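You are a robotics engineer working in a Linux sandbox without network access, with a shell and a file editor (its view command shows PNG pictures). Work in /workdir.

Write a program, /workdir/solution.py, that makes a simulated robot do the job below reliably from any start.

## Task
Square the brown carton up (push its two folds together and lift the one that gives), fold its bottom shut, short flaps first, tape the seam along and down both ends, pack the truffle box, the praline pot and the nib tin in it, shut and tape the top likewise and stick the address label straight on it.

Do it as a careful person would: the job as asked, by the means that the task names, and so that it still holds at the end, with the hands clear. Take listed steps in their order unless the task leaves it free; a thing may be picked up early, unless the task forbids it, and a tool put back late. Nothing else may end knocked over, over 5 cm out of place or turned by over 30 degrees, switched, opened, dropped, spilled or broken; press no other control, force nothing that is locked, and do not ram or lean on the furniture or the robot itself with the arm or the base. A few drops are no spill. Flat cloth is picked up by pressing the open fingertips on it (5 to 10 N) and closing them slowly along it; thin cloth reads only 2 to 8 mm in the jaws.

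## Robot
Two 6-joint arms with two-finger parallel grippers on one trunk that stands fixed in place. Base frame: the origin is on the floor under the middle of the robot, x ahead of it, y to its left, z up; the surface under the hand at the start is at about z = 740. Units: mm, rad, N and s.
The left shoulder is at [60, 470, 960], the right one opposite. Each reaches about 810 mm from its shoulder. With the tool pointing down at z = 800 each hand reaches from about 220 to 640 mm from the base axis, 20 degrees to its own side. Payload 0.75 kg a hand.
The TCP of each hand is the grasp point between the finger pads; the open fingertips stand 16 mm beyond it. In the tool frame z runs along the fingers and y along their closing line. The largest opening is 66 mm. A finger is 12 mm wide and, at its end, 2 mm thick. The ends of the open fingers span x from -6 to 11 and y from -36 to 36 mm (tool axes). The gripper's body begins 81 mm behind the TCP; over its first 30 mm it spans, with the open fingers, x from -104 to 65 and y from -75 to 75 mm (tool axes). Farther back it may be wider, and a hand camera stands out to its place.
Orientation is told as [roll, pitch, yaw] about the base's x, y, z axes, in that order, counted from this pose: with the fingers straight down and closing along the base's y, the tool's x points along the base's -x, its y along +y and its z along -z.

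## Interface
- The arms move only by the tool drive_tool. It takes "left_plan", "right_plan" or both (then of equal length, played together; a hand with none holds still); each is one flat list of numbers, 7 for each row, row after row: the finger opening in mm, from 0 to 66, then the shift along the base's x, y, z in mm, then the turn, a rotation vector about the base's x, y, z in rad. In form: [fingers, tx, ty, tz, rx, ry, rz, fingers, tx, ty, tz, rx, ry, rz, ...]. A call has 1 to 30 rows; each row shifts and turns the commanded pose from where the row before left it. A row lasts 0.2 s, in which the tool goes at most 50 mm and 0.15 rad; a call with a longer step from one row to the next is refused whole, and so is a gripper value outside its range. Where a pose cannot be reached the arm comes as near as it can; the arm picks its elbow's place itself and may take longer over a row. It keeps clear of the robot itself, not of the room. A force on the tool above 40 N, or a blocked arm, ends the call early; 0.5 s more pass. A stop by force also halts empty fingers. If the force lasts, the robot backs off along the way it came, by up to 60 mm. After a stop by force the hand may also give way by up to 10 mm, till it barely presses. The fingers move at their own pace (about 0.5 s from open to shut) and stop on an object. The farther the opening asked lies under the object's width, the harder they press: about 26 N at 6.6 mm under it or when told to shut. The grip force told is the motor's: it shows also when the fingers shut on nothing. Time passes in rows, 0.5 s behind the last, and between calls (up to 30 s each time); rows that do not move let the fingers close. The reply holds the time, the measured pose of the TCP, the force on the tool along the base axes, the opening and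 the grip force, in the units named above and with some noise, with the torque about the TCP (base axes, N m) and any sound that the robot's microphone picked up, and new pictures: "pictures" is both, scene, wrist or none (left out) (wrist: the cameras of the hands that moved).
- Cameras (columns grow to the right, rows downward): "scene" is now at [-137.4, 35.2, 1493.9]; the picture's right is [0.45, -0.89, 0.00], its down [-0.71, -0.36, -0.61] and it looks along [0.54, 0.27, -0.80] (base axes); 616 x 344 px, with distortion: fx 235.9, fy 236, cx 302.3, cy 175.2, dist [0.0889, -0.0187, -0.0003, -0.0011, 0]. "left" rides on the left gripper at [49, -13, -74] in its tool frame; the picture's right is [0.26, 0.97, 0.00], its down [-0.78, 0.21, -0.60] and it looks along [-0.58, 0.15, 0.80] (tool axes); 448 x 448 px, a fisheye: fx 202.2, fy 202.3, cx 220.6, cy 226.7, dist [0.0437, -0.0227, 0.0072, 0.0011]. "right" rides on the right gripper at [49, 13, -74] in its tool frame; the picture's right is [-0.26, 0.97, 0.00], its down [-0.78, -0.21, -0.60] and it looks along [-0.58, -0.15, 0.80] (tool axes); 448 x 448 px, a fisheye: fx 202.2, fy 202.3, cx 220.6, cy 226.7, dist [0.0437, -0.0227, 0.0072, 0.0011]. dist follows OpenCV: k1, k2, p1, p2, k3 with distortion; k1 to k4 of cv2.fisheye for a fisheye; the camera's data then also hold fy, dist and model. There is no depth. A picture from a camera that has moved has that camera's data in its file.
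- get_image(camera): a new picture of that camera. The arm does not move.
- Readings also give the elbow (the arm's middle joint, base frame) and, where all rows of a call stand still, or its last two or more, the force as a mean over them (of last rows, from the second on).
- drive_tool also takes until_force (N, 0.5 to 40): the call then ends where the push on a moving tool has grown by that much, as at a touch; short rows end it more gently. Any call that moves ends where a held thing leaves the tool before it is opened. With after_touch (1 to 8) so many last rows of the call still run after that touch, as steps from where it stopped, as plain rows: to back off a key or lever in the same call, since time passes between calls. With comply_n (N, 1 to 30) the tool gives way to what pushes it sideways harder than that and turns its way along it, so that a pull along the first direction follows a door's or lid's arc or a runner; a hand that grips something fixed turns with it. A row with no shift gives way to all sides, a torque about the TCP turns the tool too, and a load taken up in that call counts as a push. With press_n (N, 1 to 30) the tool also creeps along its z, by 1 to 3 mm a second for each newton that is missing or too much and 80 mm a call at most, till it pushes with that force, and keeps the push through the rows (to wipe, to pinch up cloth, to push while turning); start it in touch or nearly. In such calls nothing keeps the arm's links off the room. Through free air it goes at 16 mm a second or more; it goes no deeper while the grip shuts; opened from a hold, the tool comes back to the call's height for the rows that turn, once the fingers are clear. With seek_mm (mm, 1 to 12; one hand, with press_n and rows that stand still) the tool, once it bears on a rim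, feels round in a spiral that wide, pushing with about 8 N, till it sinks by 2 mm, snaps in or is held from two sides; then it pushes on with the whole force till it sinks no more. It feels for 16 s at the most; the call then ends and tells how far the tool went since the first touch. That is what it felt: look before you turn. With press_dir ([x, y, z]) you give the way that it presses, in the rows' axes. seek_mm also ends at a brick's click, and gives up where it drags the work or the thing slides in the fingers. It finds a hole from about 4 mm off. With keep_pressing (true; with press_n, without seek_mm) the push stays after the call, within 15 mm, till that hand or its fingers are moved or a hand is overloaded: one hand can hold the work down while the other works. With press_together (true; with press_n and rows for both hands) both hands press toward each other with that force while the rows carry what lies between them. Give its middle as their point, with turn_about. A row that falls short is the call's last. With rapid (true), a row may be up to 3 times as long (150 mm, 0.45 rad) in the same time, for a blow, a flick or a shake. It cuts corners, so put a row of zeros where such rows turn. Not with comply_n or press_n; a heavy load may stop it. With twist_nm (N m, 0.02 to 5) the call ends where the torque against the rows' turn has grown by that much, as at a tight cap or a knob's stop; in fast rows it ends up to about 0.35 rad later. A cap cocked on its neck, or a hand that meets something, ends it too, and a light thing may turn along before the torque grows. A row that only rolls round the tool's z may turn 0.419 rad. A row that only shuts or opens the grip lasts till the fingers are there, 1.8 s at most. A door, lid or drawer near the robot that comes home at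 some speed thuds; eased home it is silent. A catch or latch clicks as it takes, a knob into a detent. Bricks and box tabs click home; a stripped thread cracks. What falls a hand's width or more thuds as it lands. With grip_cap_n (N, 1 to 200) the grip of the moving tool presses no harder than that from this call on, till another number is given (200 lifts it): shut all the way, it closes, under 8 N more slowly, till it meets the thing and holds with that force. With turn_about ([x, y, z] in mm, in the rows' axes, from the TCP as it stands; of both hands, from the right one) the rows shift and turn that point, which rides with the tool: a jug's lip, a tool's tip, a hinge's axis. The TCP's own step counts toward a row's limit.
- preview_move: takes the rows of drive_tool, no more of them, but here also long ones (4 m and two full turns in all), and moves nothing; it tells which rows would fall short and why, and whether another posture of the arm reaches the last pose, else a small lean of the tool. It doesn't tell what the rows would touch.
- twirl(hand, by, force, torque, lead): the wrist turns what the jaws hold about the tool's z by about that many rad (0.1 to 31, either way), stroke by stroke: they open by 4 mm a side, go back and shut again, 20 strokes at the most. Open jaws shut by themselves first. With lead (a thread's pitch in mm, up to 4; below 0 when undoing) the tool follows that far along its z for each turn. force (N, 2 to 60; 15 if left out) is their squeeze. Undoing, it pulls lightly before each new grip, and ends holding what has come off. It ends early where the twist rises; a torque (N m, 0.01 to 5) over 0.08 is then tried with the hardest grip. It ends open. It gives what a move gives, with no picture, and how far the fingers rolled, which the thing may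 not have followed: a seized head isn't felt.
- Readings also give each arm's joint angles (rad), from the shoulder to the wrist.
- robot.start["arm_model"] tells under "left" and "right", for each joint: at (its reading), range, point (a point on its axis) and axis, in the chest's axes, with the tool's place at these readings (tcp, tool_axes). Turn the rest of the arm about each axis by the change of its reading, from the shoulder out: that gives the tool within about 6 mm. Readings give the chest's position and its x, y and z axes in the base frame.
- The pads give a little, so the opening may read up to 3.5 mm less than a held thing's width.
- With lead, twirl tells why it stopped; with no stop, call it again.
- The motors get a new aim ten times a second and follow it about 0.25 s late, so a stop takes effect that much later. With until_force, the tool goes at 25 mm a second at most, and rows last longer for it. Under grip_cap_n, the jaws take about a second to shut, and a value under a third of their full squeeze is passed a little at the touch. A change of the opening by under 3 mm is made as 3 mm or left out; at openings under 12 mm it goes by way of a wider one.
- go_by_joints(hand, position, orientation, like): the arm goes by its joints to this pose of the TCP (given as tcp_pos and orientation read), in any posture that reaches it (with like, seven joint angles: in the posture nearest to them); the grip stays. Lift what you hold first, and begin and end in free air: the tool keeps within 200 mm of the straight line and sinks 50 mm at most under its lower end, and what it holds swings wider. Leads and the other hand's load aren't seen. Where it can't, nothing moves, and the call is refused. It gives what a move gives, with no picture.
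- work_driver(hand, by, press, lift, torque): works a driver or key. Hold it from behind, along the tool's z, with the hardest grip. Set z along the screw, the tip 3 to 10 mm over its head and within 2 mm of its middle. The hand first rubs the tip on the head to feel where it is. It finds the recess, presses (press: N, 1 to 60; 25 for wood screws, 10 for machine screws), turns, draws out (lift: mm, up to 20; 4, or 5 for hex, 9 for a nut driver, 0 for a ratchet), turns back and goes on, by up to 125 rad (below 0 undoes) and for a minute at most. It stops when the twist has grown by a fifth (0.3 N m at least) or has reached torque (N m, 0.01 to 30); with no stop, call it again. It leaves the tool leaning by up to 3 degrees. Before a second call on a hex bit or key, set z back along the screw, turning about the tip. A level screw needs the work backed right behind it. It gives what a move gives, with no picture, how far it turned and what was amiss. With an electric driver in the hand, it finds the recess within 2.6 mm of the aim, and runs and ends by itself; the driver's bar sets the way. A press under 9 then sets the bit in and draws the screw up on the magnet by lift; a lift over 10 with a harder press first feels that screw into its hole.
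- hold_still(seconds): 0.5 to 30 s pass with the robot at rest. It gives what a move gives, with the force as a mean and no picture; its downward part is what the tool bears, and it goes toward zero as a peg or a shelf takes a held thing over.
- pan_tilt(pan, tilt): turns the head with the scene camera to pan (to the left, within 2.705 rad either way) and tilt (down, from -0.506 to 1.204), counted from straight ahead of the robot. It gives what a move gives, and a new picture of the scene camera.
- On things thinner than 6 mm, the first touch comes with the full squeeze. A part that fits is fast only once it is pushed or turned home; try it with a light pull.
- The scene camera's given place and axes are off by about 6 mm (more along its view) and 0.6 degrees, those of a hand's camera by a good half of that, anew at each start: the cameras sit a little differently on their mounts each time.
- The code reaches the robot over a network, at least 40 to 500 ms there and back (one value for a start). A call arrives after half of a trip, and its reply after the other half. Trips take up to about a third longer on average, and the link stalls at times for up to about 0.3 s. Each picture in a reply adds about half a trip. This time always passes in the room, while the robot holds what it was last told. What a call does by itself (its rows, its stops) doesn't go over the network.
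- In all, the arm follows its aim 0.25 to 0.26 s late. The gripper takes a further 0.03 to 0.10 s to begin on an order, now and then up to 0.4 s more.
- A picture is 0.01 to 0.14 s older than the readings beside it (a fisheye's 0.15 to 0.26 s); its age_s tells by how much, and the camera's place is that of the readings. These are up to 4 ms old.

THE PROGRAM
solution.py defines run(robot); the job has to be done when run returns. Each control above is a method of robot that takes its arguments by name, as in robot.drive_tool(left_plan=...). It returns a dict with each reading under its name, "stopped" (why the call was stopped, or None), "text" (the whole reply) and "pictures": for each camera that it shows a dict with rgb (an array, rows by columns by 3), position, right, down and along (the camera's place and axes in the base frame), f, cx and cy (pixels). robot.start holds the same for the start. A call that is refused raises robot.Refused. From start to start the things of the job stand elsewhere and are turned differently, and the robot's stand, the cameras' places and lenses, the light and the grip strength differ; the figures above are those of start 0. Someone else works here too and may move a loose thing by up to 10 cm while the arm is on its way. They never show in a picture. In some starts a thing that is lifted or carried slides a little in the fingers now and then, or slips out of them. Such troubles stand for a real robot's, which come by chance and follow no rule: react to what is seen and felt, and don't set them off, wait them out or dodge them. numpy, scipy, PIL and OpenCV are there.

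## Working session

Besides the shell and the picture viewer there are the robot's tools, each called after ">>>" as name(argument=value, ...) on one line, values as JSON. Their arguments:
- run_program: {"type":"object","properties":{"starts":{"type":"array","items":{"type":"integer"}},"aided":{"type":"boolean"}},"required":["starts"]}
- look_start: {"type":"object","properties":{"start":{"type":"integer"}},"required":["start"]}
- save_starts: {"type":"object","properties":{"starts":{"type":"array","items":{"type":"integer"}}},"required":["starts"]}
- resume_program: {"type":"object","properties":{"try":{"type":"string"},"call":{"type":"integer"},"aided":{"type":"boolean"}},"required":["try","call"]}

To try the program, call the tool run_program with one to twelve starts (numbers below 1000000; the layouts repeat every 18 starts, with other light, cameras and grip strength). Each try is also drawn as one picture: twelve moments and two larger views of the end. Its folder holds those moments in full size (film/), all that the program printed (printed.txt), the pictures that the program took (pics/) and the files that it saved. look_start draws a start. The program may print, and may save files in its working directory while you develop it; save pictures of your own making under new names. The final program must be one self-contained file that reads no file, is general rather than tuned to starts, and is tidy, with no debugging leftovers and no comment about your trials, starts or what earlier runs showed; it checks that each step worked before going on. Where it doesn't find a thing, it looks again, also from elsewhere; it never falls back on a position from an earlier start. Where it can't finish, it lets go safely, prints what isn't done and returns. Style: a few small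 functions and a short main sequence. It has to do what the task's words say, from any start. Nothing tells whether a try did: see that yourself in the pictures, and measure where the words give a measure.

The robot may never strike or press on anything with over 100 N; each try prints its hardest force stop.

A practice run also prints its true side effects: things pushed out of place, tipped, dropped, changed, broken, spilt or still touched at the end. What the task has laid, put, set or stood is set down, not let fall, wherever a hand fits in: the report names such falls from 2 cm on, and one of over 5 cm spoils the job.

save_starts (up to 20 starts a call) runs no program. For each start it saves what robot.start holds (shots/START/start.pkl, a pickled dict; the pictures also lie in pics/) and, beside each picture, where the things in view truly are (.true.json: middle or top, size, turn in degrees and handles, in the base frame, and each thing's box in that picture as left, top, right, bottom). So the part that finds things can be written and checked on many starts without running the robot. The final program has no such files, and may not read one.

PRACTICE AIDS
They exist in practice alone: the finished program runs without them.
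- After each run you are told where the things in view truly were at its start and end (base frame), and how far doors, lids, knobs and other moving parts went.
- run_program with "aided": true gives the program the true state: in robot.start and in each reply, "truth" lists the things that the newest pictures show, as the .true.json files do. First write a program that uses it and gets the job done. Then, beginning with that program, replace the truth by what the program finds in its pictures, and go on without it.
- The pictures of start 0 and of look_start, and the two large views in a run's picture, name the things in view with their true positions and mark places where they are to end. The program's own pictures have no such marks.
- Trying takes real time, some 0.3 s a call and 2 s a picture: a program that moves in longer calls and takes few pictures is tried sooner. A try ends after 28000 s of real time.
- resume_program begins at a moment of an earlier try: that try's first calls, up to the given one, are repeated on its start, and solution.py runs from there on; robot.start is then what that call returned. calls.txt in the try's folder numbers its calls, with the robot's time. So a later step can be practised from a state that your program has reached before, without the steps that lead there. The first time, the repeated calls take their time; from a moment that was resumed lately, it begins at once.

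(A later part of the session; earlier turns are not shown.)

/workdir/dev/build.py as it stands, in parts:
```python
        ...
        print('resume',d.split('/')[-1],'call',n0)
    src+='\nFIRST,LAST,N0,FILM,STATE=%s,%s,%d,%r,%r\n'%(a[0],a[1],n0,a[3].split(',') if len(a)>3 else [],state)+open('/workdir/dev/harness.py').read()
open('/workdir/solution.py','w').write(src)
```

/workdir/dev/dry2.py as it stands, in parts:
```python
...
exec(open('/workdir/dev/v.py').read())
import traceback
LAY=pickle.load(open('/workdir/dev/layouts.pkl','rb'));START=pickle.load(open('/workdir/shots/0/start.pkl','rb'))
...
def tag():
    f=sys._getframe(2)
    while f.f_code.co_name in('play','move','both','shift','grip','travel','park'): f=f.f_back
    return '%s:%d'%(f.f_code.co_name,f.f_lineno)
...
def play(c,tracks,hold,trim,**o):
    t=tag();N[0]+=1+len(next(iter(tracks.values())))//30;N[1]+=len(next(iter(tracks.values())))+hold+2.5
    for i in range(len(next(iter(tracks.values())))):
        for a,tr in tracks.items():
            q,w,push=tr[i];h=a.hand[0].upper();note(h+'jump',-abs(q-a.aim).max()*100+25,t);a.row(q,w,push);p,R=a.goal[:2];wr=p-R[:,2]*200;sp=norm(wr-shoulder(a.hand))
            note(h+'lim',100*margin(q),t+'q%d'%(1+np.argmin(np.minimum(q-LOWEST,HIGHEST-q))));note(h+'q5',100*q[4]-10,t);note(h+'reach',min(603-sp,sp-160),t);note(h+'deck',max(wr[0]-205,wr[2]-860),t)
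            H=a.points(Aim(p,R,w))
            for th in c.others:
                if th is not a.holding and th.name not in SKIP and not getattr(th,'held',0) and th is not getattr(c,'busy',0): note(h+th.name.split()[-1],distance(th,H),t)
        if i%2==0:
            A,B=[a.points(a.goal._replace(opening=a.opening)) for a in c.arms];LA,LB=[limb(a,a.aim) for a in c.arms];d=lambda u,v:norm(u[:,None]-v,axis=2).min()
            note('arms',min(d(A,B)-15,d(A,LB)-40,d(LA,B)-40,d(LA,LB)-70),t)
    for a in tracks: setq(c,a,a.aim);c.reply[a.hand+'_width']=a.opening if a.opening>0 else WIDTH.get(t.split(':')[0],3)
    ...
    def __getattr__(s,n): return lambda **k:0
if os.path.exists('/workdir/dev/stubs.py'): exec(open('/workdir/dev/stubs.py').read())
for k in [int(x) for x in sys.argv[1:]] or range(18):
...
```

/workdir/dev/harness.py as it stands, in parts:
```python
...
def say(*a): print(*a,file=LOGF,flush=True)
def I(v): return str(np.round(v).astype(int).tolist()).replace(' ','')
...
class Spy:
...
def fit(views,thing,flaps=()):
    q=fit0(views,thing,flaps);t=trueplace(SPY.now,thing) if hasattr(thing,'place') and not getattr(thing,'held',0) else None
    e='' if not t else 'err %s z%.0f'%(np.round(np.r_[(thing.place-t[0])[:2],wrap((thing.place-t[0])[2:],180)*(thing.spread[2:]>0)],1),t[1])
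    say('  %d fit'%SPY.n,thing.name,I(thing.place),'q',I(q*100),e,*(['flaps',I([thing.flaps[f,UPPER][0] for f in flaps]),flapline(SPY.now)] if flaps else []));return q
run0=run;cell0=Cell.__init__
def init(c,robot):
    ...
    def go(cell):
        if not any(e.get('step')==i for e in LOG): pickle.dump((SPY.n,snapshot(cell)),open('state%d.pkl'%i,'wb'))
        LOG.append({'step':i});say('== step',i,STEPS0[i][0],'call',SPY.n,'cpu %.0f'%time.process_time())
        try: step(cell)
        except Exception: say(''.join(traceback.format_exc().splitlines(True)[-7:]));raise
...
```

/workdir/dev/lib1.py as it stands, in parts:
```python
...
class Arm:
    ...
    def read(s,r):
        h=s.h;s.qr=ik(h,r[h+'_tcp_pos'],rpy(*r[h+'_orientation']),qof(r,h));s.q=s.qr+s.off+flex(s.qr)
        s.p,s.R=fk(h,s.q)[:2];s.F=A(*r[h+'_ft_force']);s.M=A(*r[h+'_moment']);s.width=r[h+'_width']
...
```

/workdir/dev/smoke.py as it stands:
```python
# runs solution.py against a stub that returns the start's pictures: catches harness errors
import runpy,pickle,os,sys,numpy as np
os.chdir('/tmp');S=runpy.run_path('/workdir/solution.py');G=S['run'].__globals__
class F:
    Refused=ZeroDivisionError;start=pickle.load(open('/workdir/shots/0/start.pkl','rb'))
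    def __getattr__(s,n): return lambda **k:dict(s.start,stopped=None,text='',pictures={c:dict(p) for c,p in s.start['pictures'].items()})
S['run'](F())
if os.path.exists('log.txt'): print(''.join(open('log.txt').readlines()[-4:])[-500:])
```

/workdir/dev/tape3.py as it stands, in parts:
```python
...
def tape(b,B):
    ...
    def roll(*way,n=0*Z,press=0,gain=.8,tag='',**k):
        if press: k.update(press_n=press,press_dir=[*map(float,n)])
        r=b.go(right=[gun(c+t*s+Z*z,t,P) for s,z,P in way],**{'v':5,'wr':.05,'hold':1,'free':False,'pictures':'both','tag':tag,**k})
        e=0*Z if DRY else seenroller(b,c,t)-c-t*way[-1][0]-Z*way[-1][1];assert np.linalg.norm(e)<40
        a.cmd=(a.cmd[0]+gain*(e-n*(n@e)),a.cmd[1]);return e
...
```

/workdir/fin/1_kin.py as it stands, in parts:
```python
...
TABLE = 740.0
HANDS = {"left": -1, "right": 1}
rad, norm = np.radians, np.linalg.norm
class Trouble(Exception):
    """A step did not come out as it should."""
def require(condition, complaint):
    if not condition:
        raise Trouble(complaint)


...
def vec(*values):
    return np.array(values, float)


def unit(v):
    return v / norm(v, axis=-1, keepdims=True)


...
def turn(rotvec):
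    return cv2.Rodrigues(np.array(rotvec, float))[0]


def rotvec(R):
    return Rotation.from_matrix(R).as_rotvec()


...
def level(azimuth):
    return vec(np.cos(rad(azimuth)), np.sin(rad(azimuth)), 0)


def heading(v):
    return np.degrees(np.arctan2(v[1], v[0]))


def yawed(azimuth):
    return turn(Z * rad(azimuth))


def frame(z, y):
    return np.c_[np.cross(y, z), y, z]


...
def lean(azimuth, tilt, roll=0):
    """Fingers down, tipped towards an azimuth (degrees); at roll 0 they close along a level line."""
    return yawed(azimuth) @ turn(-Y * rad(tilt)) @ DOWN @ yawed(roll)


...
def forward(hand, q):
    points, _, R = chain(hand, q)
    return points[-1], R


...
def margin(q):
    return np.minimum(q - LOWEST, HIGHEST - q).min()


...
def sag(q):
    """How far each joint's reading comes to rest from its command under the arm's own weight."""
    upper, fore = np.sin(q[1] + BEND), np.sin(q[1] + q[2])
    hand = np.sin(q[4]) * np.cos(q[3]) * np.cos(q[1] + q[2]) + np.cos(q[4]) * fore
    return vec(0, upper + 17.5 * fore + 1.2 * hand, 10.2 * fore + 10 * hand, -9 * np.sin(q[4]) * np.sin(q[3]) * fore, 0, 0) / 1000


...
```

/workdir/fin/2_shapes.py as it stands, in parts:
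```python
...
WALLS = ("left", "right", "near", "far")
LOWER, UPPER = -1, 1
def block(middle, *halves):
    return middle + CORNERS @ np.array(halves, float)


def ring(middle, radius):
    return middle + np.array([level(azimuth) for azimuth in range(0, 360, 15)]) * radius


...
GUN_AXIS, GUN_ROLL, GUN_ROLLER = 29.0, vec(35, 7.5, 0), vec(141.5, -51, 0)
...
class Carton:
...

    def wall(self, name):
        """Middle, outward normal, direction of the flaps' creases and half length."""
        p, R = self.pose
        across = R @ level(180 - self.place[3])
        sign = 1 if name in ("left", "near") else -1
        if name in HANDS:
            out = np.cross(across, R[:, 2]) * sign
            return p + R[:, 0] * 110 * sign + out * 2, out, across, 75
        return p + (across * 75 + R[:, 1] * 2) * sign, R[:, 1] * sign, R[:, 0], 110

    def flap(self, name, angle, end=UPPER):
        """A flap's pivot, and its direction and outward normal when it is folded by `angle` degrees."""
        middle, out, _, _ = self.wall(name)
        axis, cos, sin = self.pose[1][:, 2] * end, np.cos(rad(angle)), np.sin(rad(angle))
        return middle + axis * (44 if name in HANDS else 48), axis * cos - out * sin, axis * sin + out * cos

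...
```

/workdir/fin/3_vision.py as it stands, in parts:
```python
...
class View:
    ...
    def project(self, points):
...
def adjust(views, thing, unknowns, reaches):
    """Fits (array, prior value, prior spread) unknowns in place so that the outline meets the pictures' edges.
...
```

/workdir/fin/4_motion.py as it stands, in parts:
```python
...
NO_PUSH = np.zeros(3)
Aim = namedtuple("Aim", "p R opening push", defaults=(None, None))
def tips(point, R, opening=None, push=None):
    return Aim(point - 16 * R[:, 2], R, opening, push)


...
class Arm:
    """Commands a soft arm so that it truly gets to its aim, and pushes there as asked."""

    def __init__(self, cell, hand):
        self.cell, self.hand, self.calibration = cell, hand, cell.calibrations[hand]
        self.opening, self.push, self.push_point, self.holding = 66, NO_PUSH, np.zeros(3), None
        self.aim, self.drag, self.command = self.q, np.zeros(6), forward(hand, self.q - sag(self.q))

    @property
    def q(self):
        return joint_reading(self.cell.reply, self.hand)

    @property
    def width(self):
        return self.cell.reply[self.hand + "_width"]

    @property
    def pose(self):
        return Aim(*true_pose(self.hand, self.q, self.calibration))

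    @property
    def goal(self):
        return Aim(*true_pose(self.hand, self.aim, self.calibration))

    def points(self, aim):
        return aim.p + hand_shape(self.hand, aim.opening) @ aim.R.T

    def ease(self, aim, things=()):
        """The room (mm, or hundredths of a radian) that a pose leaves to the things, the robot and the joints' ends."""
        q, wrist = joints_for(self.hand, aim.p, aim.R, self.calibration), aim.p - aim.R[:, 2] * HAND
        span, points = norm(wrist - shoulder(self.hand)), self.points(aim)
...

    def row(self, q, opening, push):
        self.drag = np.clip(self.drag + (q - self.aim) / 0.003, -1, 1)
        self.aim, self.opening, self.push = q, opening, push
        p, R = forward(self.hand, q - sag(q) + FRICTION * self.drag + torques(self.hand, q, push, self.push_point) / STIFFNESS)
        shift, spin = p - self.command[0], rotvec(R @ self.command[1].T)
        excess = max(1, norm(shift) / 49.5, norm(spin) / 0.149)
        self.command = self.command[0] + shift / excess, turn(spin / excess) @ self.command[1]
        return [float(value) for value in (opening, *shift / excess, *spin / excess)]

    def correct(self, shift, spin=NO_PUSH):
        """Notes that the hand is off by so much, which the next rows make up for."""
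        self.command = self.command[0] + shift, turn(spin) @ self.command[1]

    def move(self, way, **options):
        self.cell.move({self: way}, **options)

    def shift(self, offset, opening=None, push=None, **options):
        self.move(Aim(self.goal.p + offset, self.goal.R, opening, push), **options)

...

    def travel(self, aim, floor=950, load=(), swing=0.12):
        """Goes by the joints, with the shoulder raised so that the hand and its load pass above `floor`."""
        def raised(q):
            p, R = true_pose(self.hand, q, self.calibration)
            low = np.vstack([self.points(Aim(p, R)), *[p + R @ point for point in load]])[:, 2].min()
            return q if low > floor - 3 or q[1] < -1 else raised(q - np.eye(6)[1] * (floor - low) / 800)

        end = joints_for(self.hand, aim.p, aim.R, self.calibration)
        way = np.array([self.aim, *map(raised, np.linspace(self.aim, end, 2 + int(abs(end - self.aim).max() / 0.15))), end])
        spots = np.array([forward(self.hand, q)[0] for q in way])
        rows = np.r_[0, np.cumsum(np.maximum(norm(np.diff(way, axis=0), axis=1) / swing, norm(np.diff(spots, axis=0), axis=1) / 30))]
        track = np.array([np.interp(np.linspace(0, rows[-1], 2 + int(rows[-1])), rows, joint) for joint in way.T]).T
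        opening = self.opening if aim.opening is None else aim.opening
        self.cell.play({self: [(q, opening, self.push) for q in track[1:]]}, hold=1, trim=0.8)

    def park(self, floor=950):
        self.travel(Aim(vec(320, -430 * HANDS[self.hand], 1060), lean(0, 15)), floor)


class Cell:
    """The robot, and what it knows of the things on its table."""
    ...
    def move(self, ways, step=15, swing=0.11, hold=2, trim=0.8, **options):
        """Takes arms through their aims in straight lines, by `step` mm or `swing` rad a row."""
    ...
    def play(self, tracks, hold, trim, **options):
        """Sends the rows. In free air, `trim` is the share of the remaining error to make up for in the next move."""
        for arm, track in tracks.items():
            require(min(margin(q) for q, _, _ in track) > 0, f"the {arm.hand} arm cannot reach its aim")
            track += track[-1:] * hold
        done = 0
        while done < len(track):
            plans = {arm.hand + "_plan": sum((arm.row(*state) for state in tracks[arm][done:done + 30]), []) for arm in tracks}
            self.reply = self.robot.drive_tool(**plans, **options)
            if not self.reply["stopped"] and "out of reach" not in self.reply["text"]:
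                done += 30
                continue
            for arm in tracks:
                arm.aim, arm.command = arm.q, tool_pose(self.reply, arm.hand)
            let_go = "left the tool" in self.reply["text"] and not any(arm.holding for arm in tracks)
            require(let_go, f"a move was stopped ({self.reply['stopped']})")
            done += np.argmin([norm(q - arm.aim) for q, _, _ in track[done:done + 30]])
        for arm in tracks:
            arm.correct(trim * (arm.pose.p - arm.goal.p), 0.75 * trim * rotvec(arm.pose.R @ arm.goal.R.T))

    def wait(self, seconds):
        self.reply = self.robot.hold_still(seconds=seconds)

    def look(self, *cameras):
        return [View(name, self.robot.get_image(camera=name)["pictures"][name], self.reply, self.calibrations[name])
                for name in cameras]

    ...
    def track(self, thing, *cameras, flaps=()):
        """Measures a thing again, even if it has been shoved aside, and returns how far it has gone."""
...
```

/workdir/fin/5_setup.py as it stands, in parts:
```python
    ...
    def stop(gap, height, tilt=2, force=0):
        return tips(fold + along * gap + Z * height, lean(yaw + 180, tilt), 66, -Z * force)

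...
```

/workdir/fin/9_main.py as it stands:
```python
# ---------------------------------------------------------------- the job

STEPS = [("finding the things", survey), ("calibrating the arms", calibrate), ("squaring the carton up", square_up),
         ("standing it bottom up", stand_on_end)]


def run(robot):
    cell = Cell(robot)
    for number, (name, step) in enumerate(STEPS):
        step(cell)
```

```bash
cd /workdir && python3 - <<'E'
s=open('fin/4_motion.py').read()
s=s.replace('''        self.aim, self.drag, self.command = self.q, np.zeros(6), forward(hand, self.q - sag(self.q))
''','''        self.aim, self.drag, self.command = self.q, np.zeros(6), forward(hand, self.q - sag(self.q))
        self.bias, self.error = np.zeros(6), np.zeros(6)
''')
s=s.replace('''    def row(self, q, opening, push):
        self.drag = np.clip(self.drag + (q - self.aim) / 0.003, -1, 1)
        self.aim, self.opening, self.push = q, opening, push
''','''    def row(self, q, opening, push, bias):
        self.drag = np.clip(self.drag + (q - self.aim) / 0.003, -1, 1)
        self.aim, self.opening, self.push, self.bias = q, opening, push, bias
''')
s=s.replace("shift, spin = p - self.command[0], rotvec(R @ self.command[1].T)","shift, spin = p - bias[:3] - self.command[0], rotvec(turn(-bias[3:]) @ R @ self.command[1].T)")
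a=s.index('    def correct(');b=s.index('    def move(self, way')
s=s[:a]+s[b:]
s=s.replace("def travel(self, aim, floor=950, load=(), swing=0.12):","def travel(self, aim, floor=950, load=(), swing=0.12, trim=0.6):").replace("hold=1, trim=0.8)\n\n    def park","hold=1, trim=trim)\n\n    def park")
s=s.replace("lean(0, 15)), floor)","lean(0, 15)), floor, trim=0)")
s=s.replace('''            track += track[-1:] * hold
''','''            biases = np.linspace(arm.bias, arm.bias + arm.error, len(track) + 1)[1:]
            track[:] = [(*state, bias) for state, bias in zip(track, biases)]
            track += track[-1:] * hold
''').replace("min(margin(q) for q, _, _ in track)","min(margin(q) for q, *_ in track)").replace("for q, _, _ in track[done","for q, *_ in track[done")
s=s.replace("arm.correct(trim * (arm.pose.p - arm.goal.p), 0.75 * trim * rotvec(arm.pose.R @ arm.goal.R.T))","arm.error = trim * np.r_[arm.pose.p - arm.goal.p, 0.75 * rotvec(arm.pose.R @ arm.goal.R.T)]")
s=s.replace("`trim` is the share of the remaining error to make up for in the next move.","`trim` is the share of the remaining error that the next move makes up for.")
open('fin/4_motion.py','w').write(s)
s=open('fin/2_shapes.py').read()
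s=s.replace('''    def wall(self, name):''','''    @property
    def rim(self):
        """The height above which a hand passes over the open flaps."""
        return self.pose[0][2] + 148

    def top(self, along=0, far=0, up=0):
        """A point counted from the middle of the shut top; the seam runs towards the left wall."""
        p, R = self.pose
        return p + R @ vec(along, -far, 50 + up)

    def fold(self, walls, angle):
        for wall in walls:
            self.flaps[wall, UPPER][0] = angle

    def wall(self, name):''')
s+='''def handle_grasp(pitch):
    """The tool's axes in the gun's, with the fingers across the handle and pointing `pitch` degrees towards the nose."""
    return frame(X * np.sin(rad(pitch)) - Z * np.cos(rad(pitch)), -Y)


class HeldGun:
    """The tape gun in a hand, told by its red hub. `slip` is how it has turned and slid in the fingers."""
    colour, grip, spread = "hub", vec(-41, -17, -4), vec(0.015, 0.06, 0.08, 5, 1, 3)

    def __init__(self, arm):
        self.arm, self.slip = arm, np.zeros(6)

    def in_tool(self, points):
        return (points - self.grip - self.slip[3:]) @ turn(-self.slip[:3]) @ handle_grasp(53)

    def at(self, points):
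        return self.arm.pose.p + self.in_tool(points) @ self.arm.pose.R.T

    def solids(self):
        return [self.at(ring(GUN_ROLL + Z * 25.5, 37))]

    def aim(self, point, spot, R):
        """The hand's pose that brings a point of the gun to a spot, with the gun's axes at R."""
        R = R @ turn(-self.slip[:3]) @ handle_grasp(53)
        return Aim(spot - R @ self.in_tool(point), R)


'''
open('fin/2_shapes.py','w').write(s)
s=open('dev/dry2.py').read()
s=s.replace("a.row(q,w,push)","a.row(q,w,push,a.bias)")
open('dev/dry2.py','w').write(s)
s=open('dev/harness.py').read()
s=s.replace("if hasattr(thing,'place') and not getattr(thing,'held',0) else None","")
s=s.replace("run0=run;",'''def roller_truth(gun):
    t=SPY.now.get('red tape gun')
    if not t or 'handles' not in t: return ''
    C=vec(*t['centre']);d=unit(C-t['handles'][0]);w=gun.at(Z)-gun.at(0*Z);w=unit(w-d*(d@w));G=np.c_[d,np.cross(w,d),w]@turn(-Z*rad(10.3))
    return 'vs truth '+I((gun.at(GUN_ROLLER)-C-G@GUN_ROLLER)@SPY.cell.carton.pose[1])
if 'find_roller' in globals():
    find_roller0=find_roller
    def find_roller(cell,gun,*a):
        r=find_roller0(cell,gun,*a);say('      roller s,near,z',I((r-cell.carton.top())@cell.carton.pose[1]),'slip',I(gun.slip*[57,57,57,1,1,1]),roller_truth(gun));return r
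run0=run;''')
open('dev/harness.py','w').write(s)
E
cat > fin/6_close.py <<'E'
# ---------------------------------------------------------------- folding the flaps

LONG_FLAP = {"left": "far", "right": "near"}


def on_flap(carton, wall, radius, angle, gap, tilt, opening, skew=0, aside=0, force=0):
    """Fingertips on the outside of a flap that is folded by `angle`, `radius` from its crease."""
    pivot, span, normal = carton.flap(wall, angle)
    point = pivot + span * radius + normal * gap + level(carton.place[2]) * aside
    return tips(point, lean(heading(-carton.wall(wall)[1]) + skew, tilt), opening, -normal * force)


def on_long_flap(carton, hand, angle, gap=6, aside=25):
    force = 4 * min(1, angle / 22) * (gap <= 6)
    return on_flap(carton, LONG_FLAP[hand], 62 - angle / 11, angle, gap, 50, 0, 45 - 5 * HANDS[hand], aside, force)


def come_to(cell, aims):
    """Brings hands next to the carton, and makes sure that it is still where it was."""
    for _ in range(3):
        for arm, aim in aims().items():
            arm.travel(aim, floor=cell.carton.rim)
        if cell.track(cell.carton) < 8:
            return
    raise Trouble("the carton does not stay in its place")


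def fold_short_flaps(cell):
    """Both hands push at once, so that the carton stays put."""
    carton = cell.carton

    def at(radius, angle, gap, tilt=52):
        return {arm: on_flap(carton, arm.hand, radius, angle, gap, tilt, 60) for arm in cell.arms}

    come_to(cell, lambda: at(65, 0, 28))
    cell.move(at(58, 0, 15))
    for radius, angle in ((58, 10), (58, 30), (55, 50), (50, 70), (45, 93)):
        cell.move(at(radius, angle, 7), step=6, hold=1)
    cell.wait(2)
    for angle, gap in ((65, 10), (35, 14), (30, 35)):
        cell.move(at(55, angle, gap), step=10, hold=0, trim=0)
    carton.fold(HANDS, 54)


def crease(cell, wall):
    """Squeezes a short flap against its wall from above, so that it stays level when it is let go."""
    right, carton = cell.right, cell.carton

    def astride(opening, height, gap):
        pivot, _, out = carton.flap(wall, 0)
        return tips(pivot - out * (opening / 2 - 2 - gap) + Z * height, frame(-Z, out * -HANDS[wall]), opening)

    come_to(cell, lambda: {right: astride(58, 65, 10)})
    right.move(astride(58, 0, 10), step=6, hold=1)
    right.move(astride(58, -27, 10), step=5)
    right.move(astride(50, -27, 2), step=5)
    right.move(astride(22, -27, 0), step=4, hold=6, trim=0)
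    require(right.width < 30, f"the {wall} short flap does not give way")
    cell.wait(4)
    right.move(astride(54, -27, 6), step=5, trim=0)
    right.move(astride(54, 70, 6), step=12, hold=0, trim=0)
    carton.fold([wall], 88)


def push_long_flaps(cell, arms, angles, aside=25):
    for angle in angles:
        cell.move({arm: on_long_flap(cell.carton, arm.hand, angle, aside=aside) for arm in arms}, step=5, hold=1, trim=0.4)


def release_long_flaps(cell, aside=25):
    carton = cell.carton
    cell.wait(6)
    cell.move({arm: [on_long_flap(carton, arm.hand, angle, 10, aside) for angle in (70, 50, 35)] for arm in cell.arms}, step=10, trim=0)
    for arm in cell.arms:
        arm.park(floor=carton.rim)
    carton.fold(WALLS, 88)
    carton.fold(LONG_FLAP.values(), 52)
    cell.track(carton, flaps=LONG_FLAP.values())
    require(min(carton.flaps[wall, UPPER] for wall in WALLS) > 38, "a long flap has not folded")


def fold_bottom(cell):
    carton = cell.carton
    fold_short_flaps(cell)
    cell.left.park(floor=carton.rim)
    for wall in HANDS:
        crease(cell, wall)
    come_to(cell, lambda: {arm: on_long_flap(carton, arm.hand, 0, 28) for arm in cell.arms[::-1]})
    for gap in (18, 8):
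        cell.move({arm: on_long_flap(carton, arm.hand, 0, gap) for arm in cell.arms}, step=6)
    push_long_flaps(cell, cell.arms, range(8, 90, 8))
    release_long_flaps(cell)


def fold_top(cell):
    """The pots leave no room to crease the left short flap, so it is held down till the near long flap covers it."""
    left, right, carton = cell.left, cell.right, cell.carton
    fold_short_flaps(cell)
    left.move(on_flap(carton, "left", 60, 30, 45, 52, 0))
    crease(cell, "right")
    come_to(cell, lambda: {right: on_long_flap(carton, "right", 0, 28, 45)})
    right.move(on_long_flap(carton, "right", 0, 12, 45), step=8)
    left.move(on_flap(carton, "left", 40, 50, 10, 50, 0), step=8, hold=1)
    for angle in (65, 80, 90):
        left.move(on_flap(carton, "left", 40, angle, 6, 50, 0, force=(angle - 50) / 8), step=4, trim=0.4)
    left.move(on_flap(carton, "left", 36, 94, 5, 50, 0, force=12), step=3, trim=0)
    push_long_flaps(cell, [right], range(8, 41, 8), 45)
    left.shift(Z * 12 + level(carton.place[2]) * 25, push=NO_PUSH, step=6, hold=0, trim=0)
    left.shift(Z * 50 + level(carton.place[2]) * 60, step=12, hold=0)
    push_long_flaps(cell, [right], range(48, 90, 8), 45)
    right.move(on_long_flap(carton, "right", 90, 4, 45)._replace(push=-Z * 11), trim=0)
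    carton.fold(("left", "near"), 88)
    come_to(cell, lambda: {left: on_long_flap(carton, "left", 0, 28, 45)})
    left.move(on_long_flap(carton, "left", 0, 10, 45), step=8)
    push_long_flaps(cell, [left], range(8, 90, 8), 45)
    release_long_flaps(cell, 45)


# ---------------------------------------------------------------- taping

def find_roller(cell, gun):
    shares = adjust(cell.look("right"), gun, [(gun.slip, np.zeros(6), gun.spread)], (30, 15, 6, 3, 2))
    require(shares[0] > 0.4, "the tape gun is not in the hand as it should be")
    return gun.at(GUN_ROLLER)


def take_gun(cell):
    right, lying = cell.right, cell.gun

    def over(height):
        return Aim(lying.at(HeldGun.grip + Z * (GUN_AXIS + height)), yawed(lying.place[2]) @ handle_grasp(44), 50)

    reach_for(cell, right, lying, lambda: over(70))
    right.move(over(20))
    right.move(over(0), step=5)
    right.grip(0, grip_cap_n=200)
    require(17 < right.width < 27, "the tape gun's handle is not between the fingers")
    gun = right.holding = HeldGun(right)
    right.push_point = gun.in_tool(X * 30)
    right.shift(Z * 60, push=Z * 4, step=8, hold=3, trim=0)
    right.shift(Z * 120)
    find_roller(cell, gun)
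    return gun


def put_gun_back(cell, gun):
    right, lying = cell.right, cell.gun

    def over(height):
        return gun.aim(0 * Z, lying.at(Z * (GUN_AXIS + height)), yawed(lying.place[2]))

    right.travel(over(120), floor=cell.carton.top()[2] + 50, load=gun.in_tool(GUN_BULK), swing=0.07)
    find_roller(cell, gun)
    right.move(over(30))
    right.move(over(8), step=5)
    right.move(over(-2)._replace(push=NO_PUSH), step=3, trim=0)
    right.holding, right.push_point = None, np.zeros(3)
    right.grip(50)
    right.shift(Z * 80, step=10)


def hold_down(cell, along, far, skew, opening):
    """The left fingertips come down on the long flaps and keep them and the carton in place."""
    R = lean(cell.carton.place[2] + 180 + skew, 50)
    cell.left.move(tips(cell.carton.top(along, far, 38), R, opening), step=10, hold=1)
    cell.left.move([tips(cell.carton.top(along, far, up), R, push=-Z * force) for up, force in ((22, 2), (10, 5), (4, 9))], step=4, trim=0)


def run_tape(cell, gun):
    """Up the right wall, along the seam and down the left wall, steered by where the roller is seen to be."""
    left, right, carton = cell.left, cell.right, cell.carton
    t = level(carton.place[2])
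    steady = HeldGun(right)
    steady.slip = gun.slip.copy()

    def aim(along, up, rake):
        return steady.aim(GUN_ROLLER, carton.top(along, 0, up), frame(np.cross(Z, t), t) @ yawed(-rake))

    def roll(*way, against=NO_PUSH, force=0, gain=0.8, step=5, swing=0.05, hold=2):
        pressing = {"press_n": force, "press_dir": against.tolist()} if force else {}
        right.move([aim(*stop) for stop in way], step=step, swing=swing, hold=hold, trim=0, **pressing)
        error = find_roller(cell, gun) - carton.top(way[-1][0], 0, way[-1][1])
        require(norm(error) < 45, "the tape gun has left its path")
        right.error[:3] = gain * (error - against * (against @ error))

    right.travel(aim(-164, 10, 50), floor=carton.top()[2] + 60, load=gun.in_tool(GUN_BULK), swing=0.07)
    roll((-149, -32, 52), step=15)
    roll((-132, -32, 52))
    roll((-128, -32, 52), against=t, force=4, hold=12)
    roll((-126, -12, 50), against=t, force=4, step=3)
    roll((-126, 14, 46), step=3, gain=1)
    roll((-104, 16, 0), swing=0.08)
    roll((-102, 13, 0), against=-Z, force=1, hold=10)
    for along, rake in ((-70, -8), (-30, -12)):
        roll((along, 12, rake), against=-Z, force=1)
    left.shift(Z * 45 + t * 30, push=NO_PUSH, step=8, hold=0, trim=0)
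    hold_down(cell, 60, 58, -45, 0)
    for along in (20, 70, 96):
        roll((along, 12, -12), against=-Z, force=1)
    roll((98, 32, -12), gain=1)
    roll((118, 18, -52), swing=0.08)
    roll((130, 14, -52), (131, -2, -52))
    roll((126, -2, -52), against=-t, force=4, hold=10)
    for up in (-22, -36):
        roll((126, up, -52), against=-t, force=4, step=3)
    for along, rake in ((126, -42), (126, -34), (129, -26)):
        roll((along, -36, rake), against=t)
    roll((180, -36, -26), (180, 40, -26), step=8, gain=1)
    right.travel(aim(-164, 100, 10), floor=carton.top()[2] + 110, load=gun.in_tool(GUN_BULK), swing=0.07)
    left.shift(Z * 45, push=NO_PUSH, step=8, trim=0)
    left.park()


def tape_seam(cell):
    left, right, carton = cell.left, cell.right, cell.carton
    gun = take_gun(cell)
    come_to(cell, lambda: {left: tips(carton.top(8, 0, 60), lean(carton.place[2] + 180, 50), 66)})
    hold_down(cell, 8, 0, 0, 66)
    carton.fold(WALLS, 90)
    cell.track(carton)
    run_tape(cell, gun)
    put_gun_back(cell, gun)
    cell.track(carton)
    for arm in cell.arms:
        side = HANDS[arm.hand]
        arm.travel(Aim(carton.top(-190 * side, 0, 30), lean(carton.place[2] + 97 - 97 * side, 40), 66), floor=carton.top()[2] + 30)
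        view, = cell.look(arm.hand)
        strip = [carton.top(-114 * side, 0, -down) for down in (8, 16, 24)] + [carton.top(-along * side) for along in range(10, 110, 15)]
        require(sample(view.likeness("orange"), view.project(np.array(strip))).min() > 0.4, "the tape does not run over the seam's end")
        arm.park()


# ---------------------------------------------------------------- turning the carton over

def turn_over(cell):
    """The left fingertips are a pivot on one end wall; the right ones press on the other and roll the carton round."""
    carton, place = cell.carton, vec(390, -166, 124, 90)

    def between_hands(p, yaw, tilt=83, roll=0, gap=0, force=9):
        t = level(yaw)
        spin, pivot = turn(-t * rad(roll)), lean(yaw + 184, 79, 15)
        driver = spin @ lean(yaw, tilt if roll < 90 else 180 - tilt, 180)
        return {cell.left: tips(p + t * (114 + gap) - spin @ Z * 11, pivot, 0, -t * force),
                cell.right: tips(p - t * (114 + gap + 6 * np.cos(rad(tilt))) - driver @ X * 2, driver, 50, t * force)}

    def carry(*stops, step=4, swing=0.03, trim=0, hold=1):
        cell.move({arm: [stop[arm] for stop in stops] for arm in cell.arms}, step=step, swing=swing, trim=trim, hold=hold)

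    come_to(cell, lambda: between_hands(carton.top(up=-49), carton.place[2], gap=35, force=0))
    start, high, end = carton.top(up=-74), vec(390, -150, 895), vec(*place[:2], TABLE + 74)
    for gap, force in ((20, 0), (6, 0), (0, 0), (0, 4.5), (0, 9)):
        carry(between_hands(start, carton.place[2], gap=gap, force=force), step=3 + gap / 4, trim=0.8 * (gap > 0), hold=2)
    carry(between_hands(start + Z * 15, carton.place[2]), between_hands(high, 122, 90))
    carry(*[between_hands(high, 122, 90, roll) for roll in range(20, 181, 20)], swing=0.12)
    carry(between_hands(end + Z * 25, place[2], roll=180), between_hands(end, place[2], roll=180))
    for force in (4.5, 0):
        carry(between_hands(end, place[2], roll=180, force=force), hold=2)
    carry(between_hands(end + Z * 10, place[2], 80, 180, 20, 0), step=6, swing=0.08)
    carry(between_hands(end + Z * 150, place[2], 65, 180, 45, 0), step=20, swing=0.08)
    carton.place[:] = place
    for wall in WALLS:
        carton.flaps[wall, LOWER][0], carton.flaps[wall, UPPER][0] = 90, 0
    for arm in cell.arms:
        arm.park()
    cell.track(carton)


E
cat > fin/7_pack.py <<'E'
# ---------------------------------------------------------------- packing

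def reach_for(cell, arm, thing, hover):
    """Brings a hand over a thing, and follows the thing if it has been moved meanwhile."""
    for _ in range(4):
        arm.travel(hover(), floor=cell.carton.rim if arm is cell.right else 900)
        if cell.track(thing, arm.hand) < 10:
            return
    raise Trouble(f"the {thing.name} does not stay in its place")


E
python3 - <<'E'
s=open('/workdir/fin/2_shapes.py').read()
s=s.replace("Z * 16)\n","Z * 16)\nGUN_BULK = block(vec(70, -5, 0), X * 85, Y * 62, Z * 29)\n",1);open('/workdir/fin/2_shapes.py','w').write(s)
s=open('/workdir/fin/9_main.py').read()
s=s.replace('stand_on_end)]','stand_on_end), ("folding the bottom", fold_bottom), ("taping the bottom", tape_seam),\n         ("turning it over", turn_over), ("folding the top", fold_top), ("taping the top", tape_seam)]');open('/workdir/fin/9_main.py','w').write(s)
open('/workdir/dev/stubs.py','w').write('''WIDTH.update(take_gun=22)
def find_roller(cell,gun): return gun.at(GUN_ROLLER)
def sample(*a): return np.ones(3)
class V0:
    likeness=project=lambda *a:0
Cell.look=lambda c,*a:[V0()]*len(a)
''')
s=open('/workdir/dev/dry2.py').read()
s=s.replace("if th is not a.holding and th.name not in SKIP and not getattr(th,'held',0) and th is not getattr(c,'busy',0):","if th is not a.holding and not(th is c.gun and h=='R' and ('gun' in t or 'reach_for' in t)) and th is not getattr(c,'busy',0):")
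s=s.replace("'travel','park')","'travel','park','roll','carry','come_to','push_long_flaps','hold_down')")
open('/workdir/dev/dry2.py','w').write(s)
E
F=4 V=1 python3 dev/dry2.py 0 4 9
```

```text
0 [ 380. -180.   90.] Rjump=3(take_gun:141) Rlim=-104(run_tape:201q4) arms=-20(run_tape:186) Ljump=-8(run_tape:197) Ldeck=6(turn_over:255) Rlim=3(turn_over:252q2) Rgun=1(turn_over:249) Lq5=4(fold_short_flaps:38) Rjump=3(take_gun:141) Rlim=-104(run_tape:201q4) Rdeck=-2(run_tape:189) arms=-26(run_tape:186) Ljump=-24(run_tape:197) | calls 266 t 727
4 [ 380. -180.   86.] Rlim=-104(run_tape:201q4) arms=-21(run_tape:186) Ljump=-8(run_tape:197) Ldeck=6(turn_over:255) Rlim=3(turn_over:252q2) Rgun=-4(turn_over:252) Lq5=4(fold_short_flaps:38) Rlim=-104(run_tape:201q4) Rdeck=-2(run_tape:189) arms=-26(run_tape:186) Ljump=-24(run_tape:197) | calls 264 t 726
9 [ 400. -170.   90.] Rjump=-124(take_gun:141) Rlim=-104(run_tape:201q4) Rq5=-8(take_gun:141) arms=-23(run_tape:186) Ljump=-8(run_tape:197) Ldeck=6(turn_over:255) Rlim=3(turn_over:252q2) Lq5=4(fold_short_flaps:38) Rjump=-124(take_gun:141) Rlim=-104(run_tape:201q4) Rq5=-8(take_gun:141) Rdeck=-2(run_tape:189) arms=-32(run_tape:186) Ljump=-24(run_tape:197) | calls 262 t 716/workdir/fin/4_motion.py:125: UserWarning: Gimbal lock detected. Setting third angle to zero since it is not possible to uniquely determine all angles.
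  self.play({arm: track[1:] for arm, track in tracks.items()}, hold, trim, **options)
```

```bash
cd /workdir && sed -i 's/frame(np.cross(Z, t), t) @ yawed(-rake)/frame(np.cross(Z, t), -t) @ yawed(-rake)/; /right.shift(Z \* 120)/d' fin/6_close.py && sed -i "s/^import traceback/import traceback,warnings;warnings.simplefilter('ignore')/" dev/dry2.py && F=4 python3 dev/dry2.py 0 4 9 3 5 14 | sed 's/run_tape/rt/g;s/turn_over/to/g;s/fold_short_flaps/fs/g'; grep -n "" fin/6_close.py | sed -n '185,200p;247,256p' | cut -c1-130
```

```text
0 Ljump=-8(rt:196) Ldeck=6(to:254) Rlim=3(to:251q2) Rgun=1(to:248) Lq5=4(fs:38) Ljump=-24(rt:196) 
4 Ljump=-8(rt:196) Ldeck=6(to:254) Rlim=3(to:251q2) Rgun=-4(to:251) Lq5=4(fs:38) Ljump=-24(rt:196) 
9 Rlim=-6(put_gun_back:155q4) Ljump=-8(rt:196) Ldeck=6(to:254) Rlim=3(to:251q2) Lq5=4(fs:38) Rlim=-6(put_gun_back:155q4) Ljump=-24(rt:196) 
3 Rjump=-6(take_gun:134) Rlim=5(put_gun_back:155q4) Rq5=-3(reach_for:6) Ljump=-8(rt:196) Ldeck=6(to:254) Rlim=3(to:251q2) Lq5=4(fs:38) Rjump=-6(take_gun:134) Rlim=5(put_gun_back:155q4) Rq5=-3(reach_for:6) Ljump=-24(rt:196) 
5 Rjump=-6(take_gun:134) Rq5=-2(reach_for:6) Ljump=-8(rt:196) Ldeck=6(to:254) Rlim=3(to:251q2) Lq5=4(fs:38) Rjump=-6(take_gun:134) Rq5=-2(reach_for:6) Ljump=-24(rt:196) 
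14 Ljump=-8(rt:196) Ldeck=6(to:254) Rlim=3(to:251q2) Lq5=4(fs:38) Ljump=-24(rt:196) 
185:    right.travel(aim(-164, 10, 50), floor=carton.top()[2] + 60, load=gun.in_tool(GUN_BULK), swing=0.07)
186:    roll((-149, -32, 52), step=15)
187:    roll((-132, -32, 52))
188:    roll((-128, -32, 52), against=t, force=4, hold=12)
189:    roll((-126, -12, 50), against=t, force=4, step=3)
190:    roll((-126, 14, 46), step=3, gain=1)
191:    roll((-104, 16, 0), swing=0.08)
192:    roll((-102, 13, 0), against=-Z, force=1, hold=10)
193:    for along, rake in ((-70, -8), (-30, -12)):
194:        roll((along, 12, rake), against=-Z, force=1)
195:    left.shift(Z * 45 + t * 30, push=NO_PUSH, step=8, hold=0, trim=0)
196:    hold_down(cell, 60, 58, -45, 0)
197:    for along in (20, 70, 96):
198:        roll((along, 12, -12), against=-Z, force=1)
199:    roll((98, 32, -12), gain=1)
200:    roll((118, 18, -52), swing=0.08)
247:
248:    come_to(cell, lambda: between_hands(carton.top(up=-49), carton.place[2], gap=35, force=0))
249:    start, high, end = carton.top(up=-74), vec(390, -150, 895), vec(*place[:2], TABLE + 74)
250:    for gap, force in ((20, 0), (6, 0), (0, 0), (0, 4.5), (0, 9)):
251:        carry(between_hands(start, carton.place[2], gap=gap, force=force), step=3 + gap / 4, trim=0.8 * (gap > 0), hold=2)
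252:    carry(between_hands(start + Z * 15, carton.place[2]), between_hands(high, 122, 90))
253:    carry(*[between_hands(high, 122, 90, roll) for roll in range(20, 181, 20)], swing=0.12)
254:    carry(between_hands(end + Z * 25, place[2], roll=180), between_hands(end, place[2], roll=180))
255:    for force in (4.5, 0):
256:        carry(between_hands(end, place[2], roll=180, force=force), hold=2)
```

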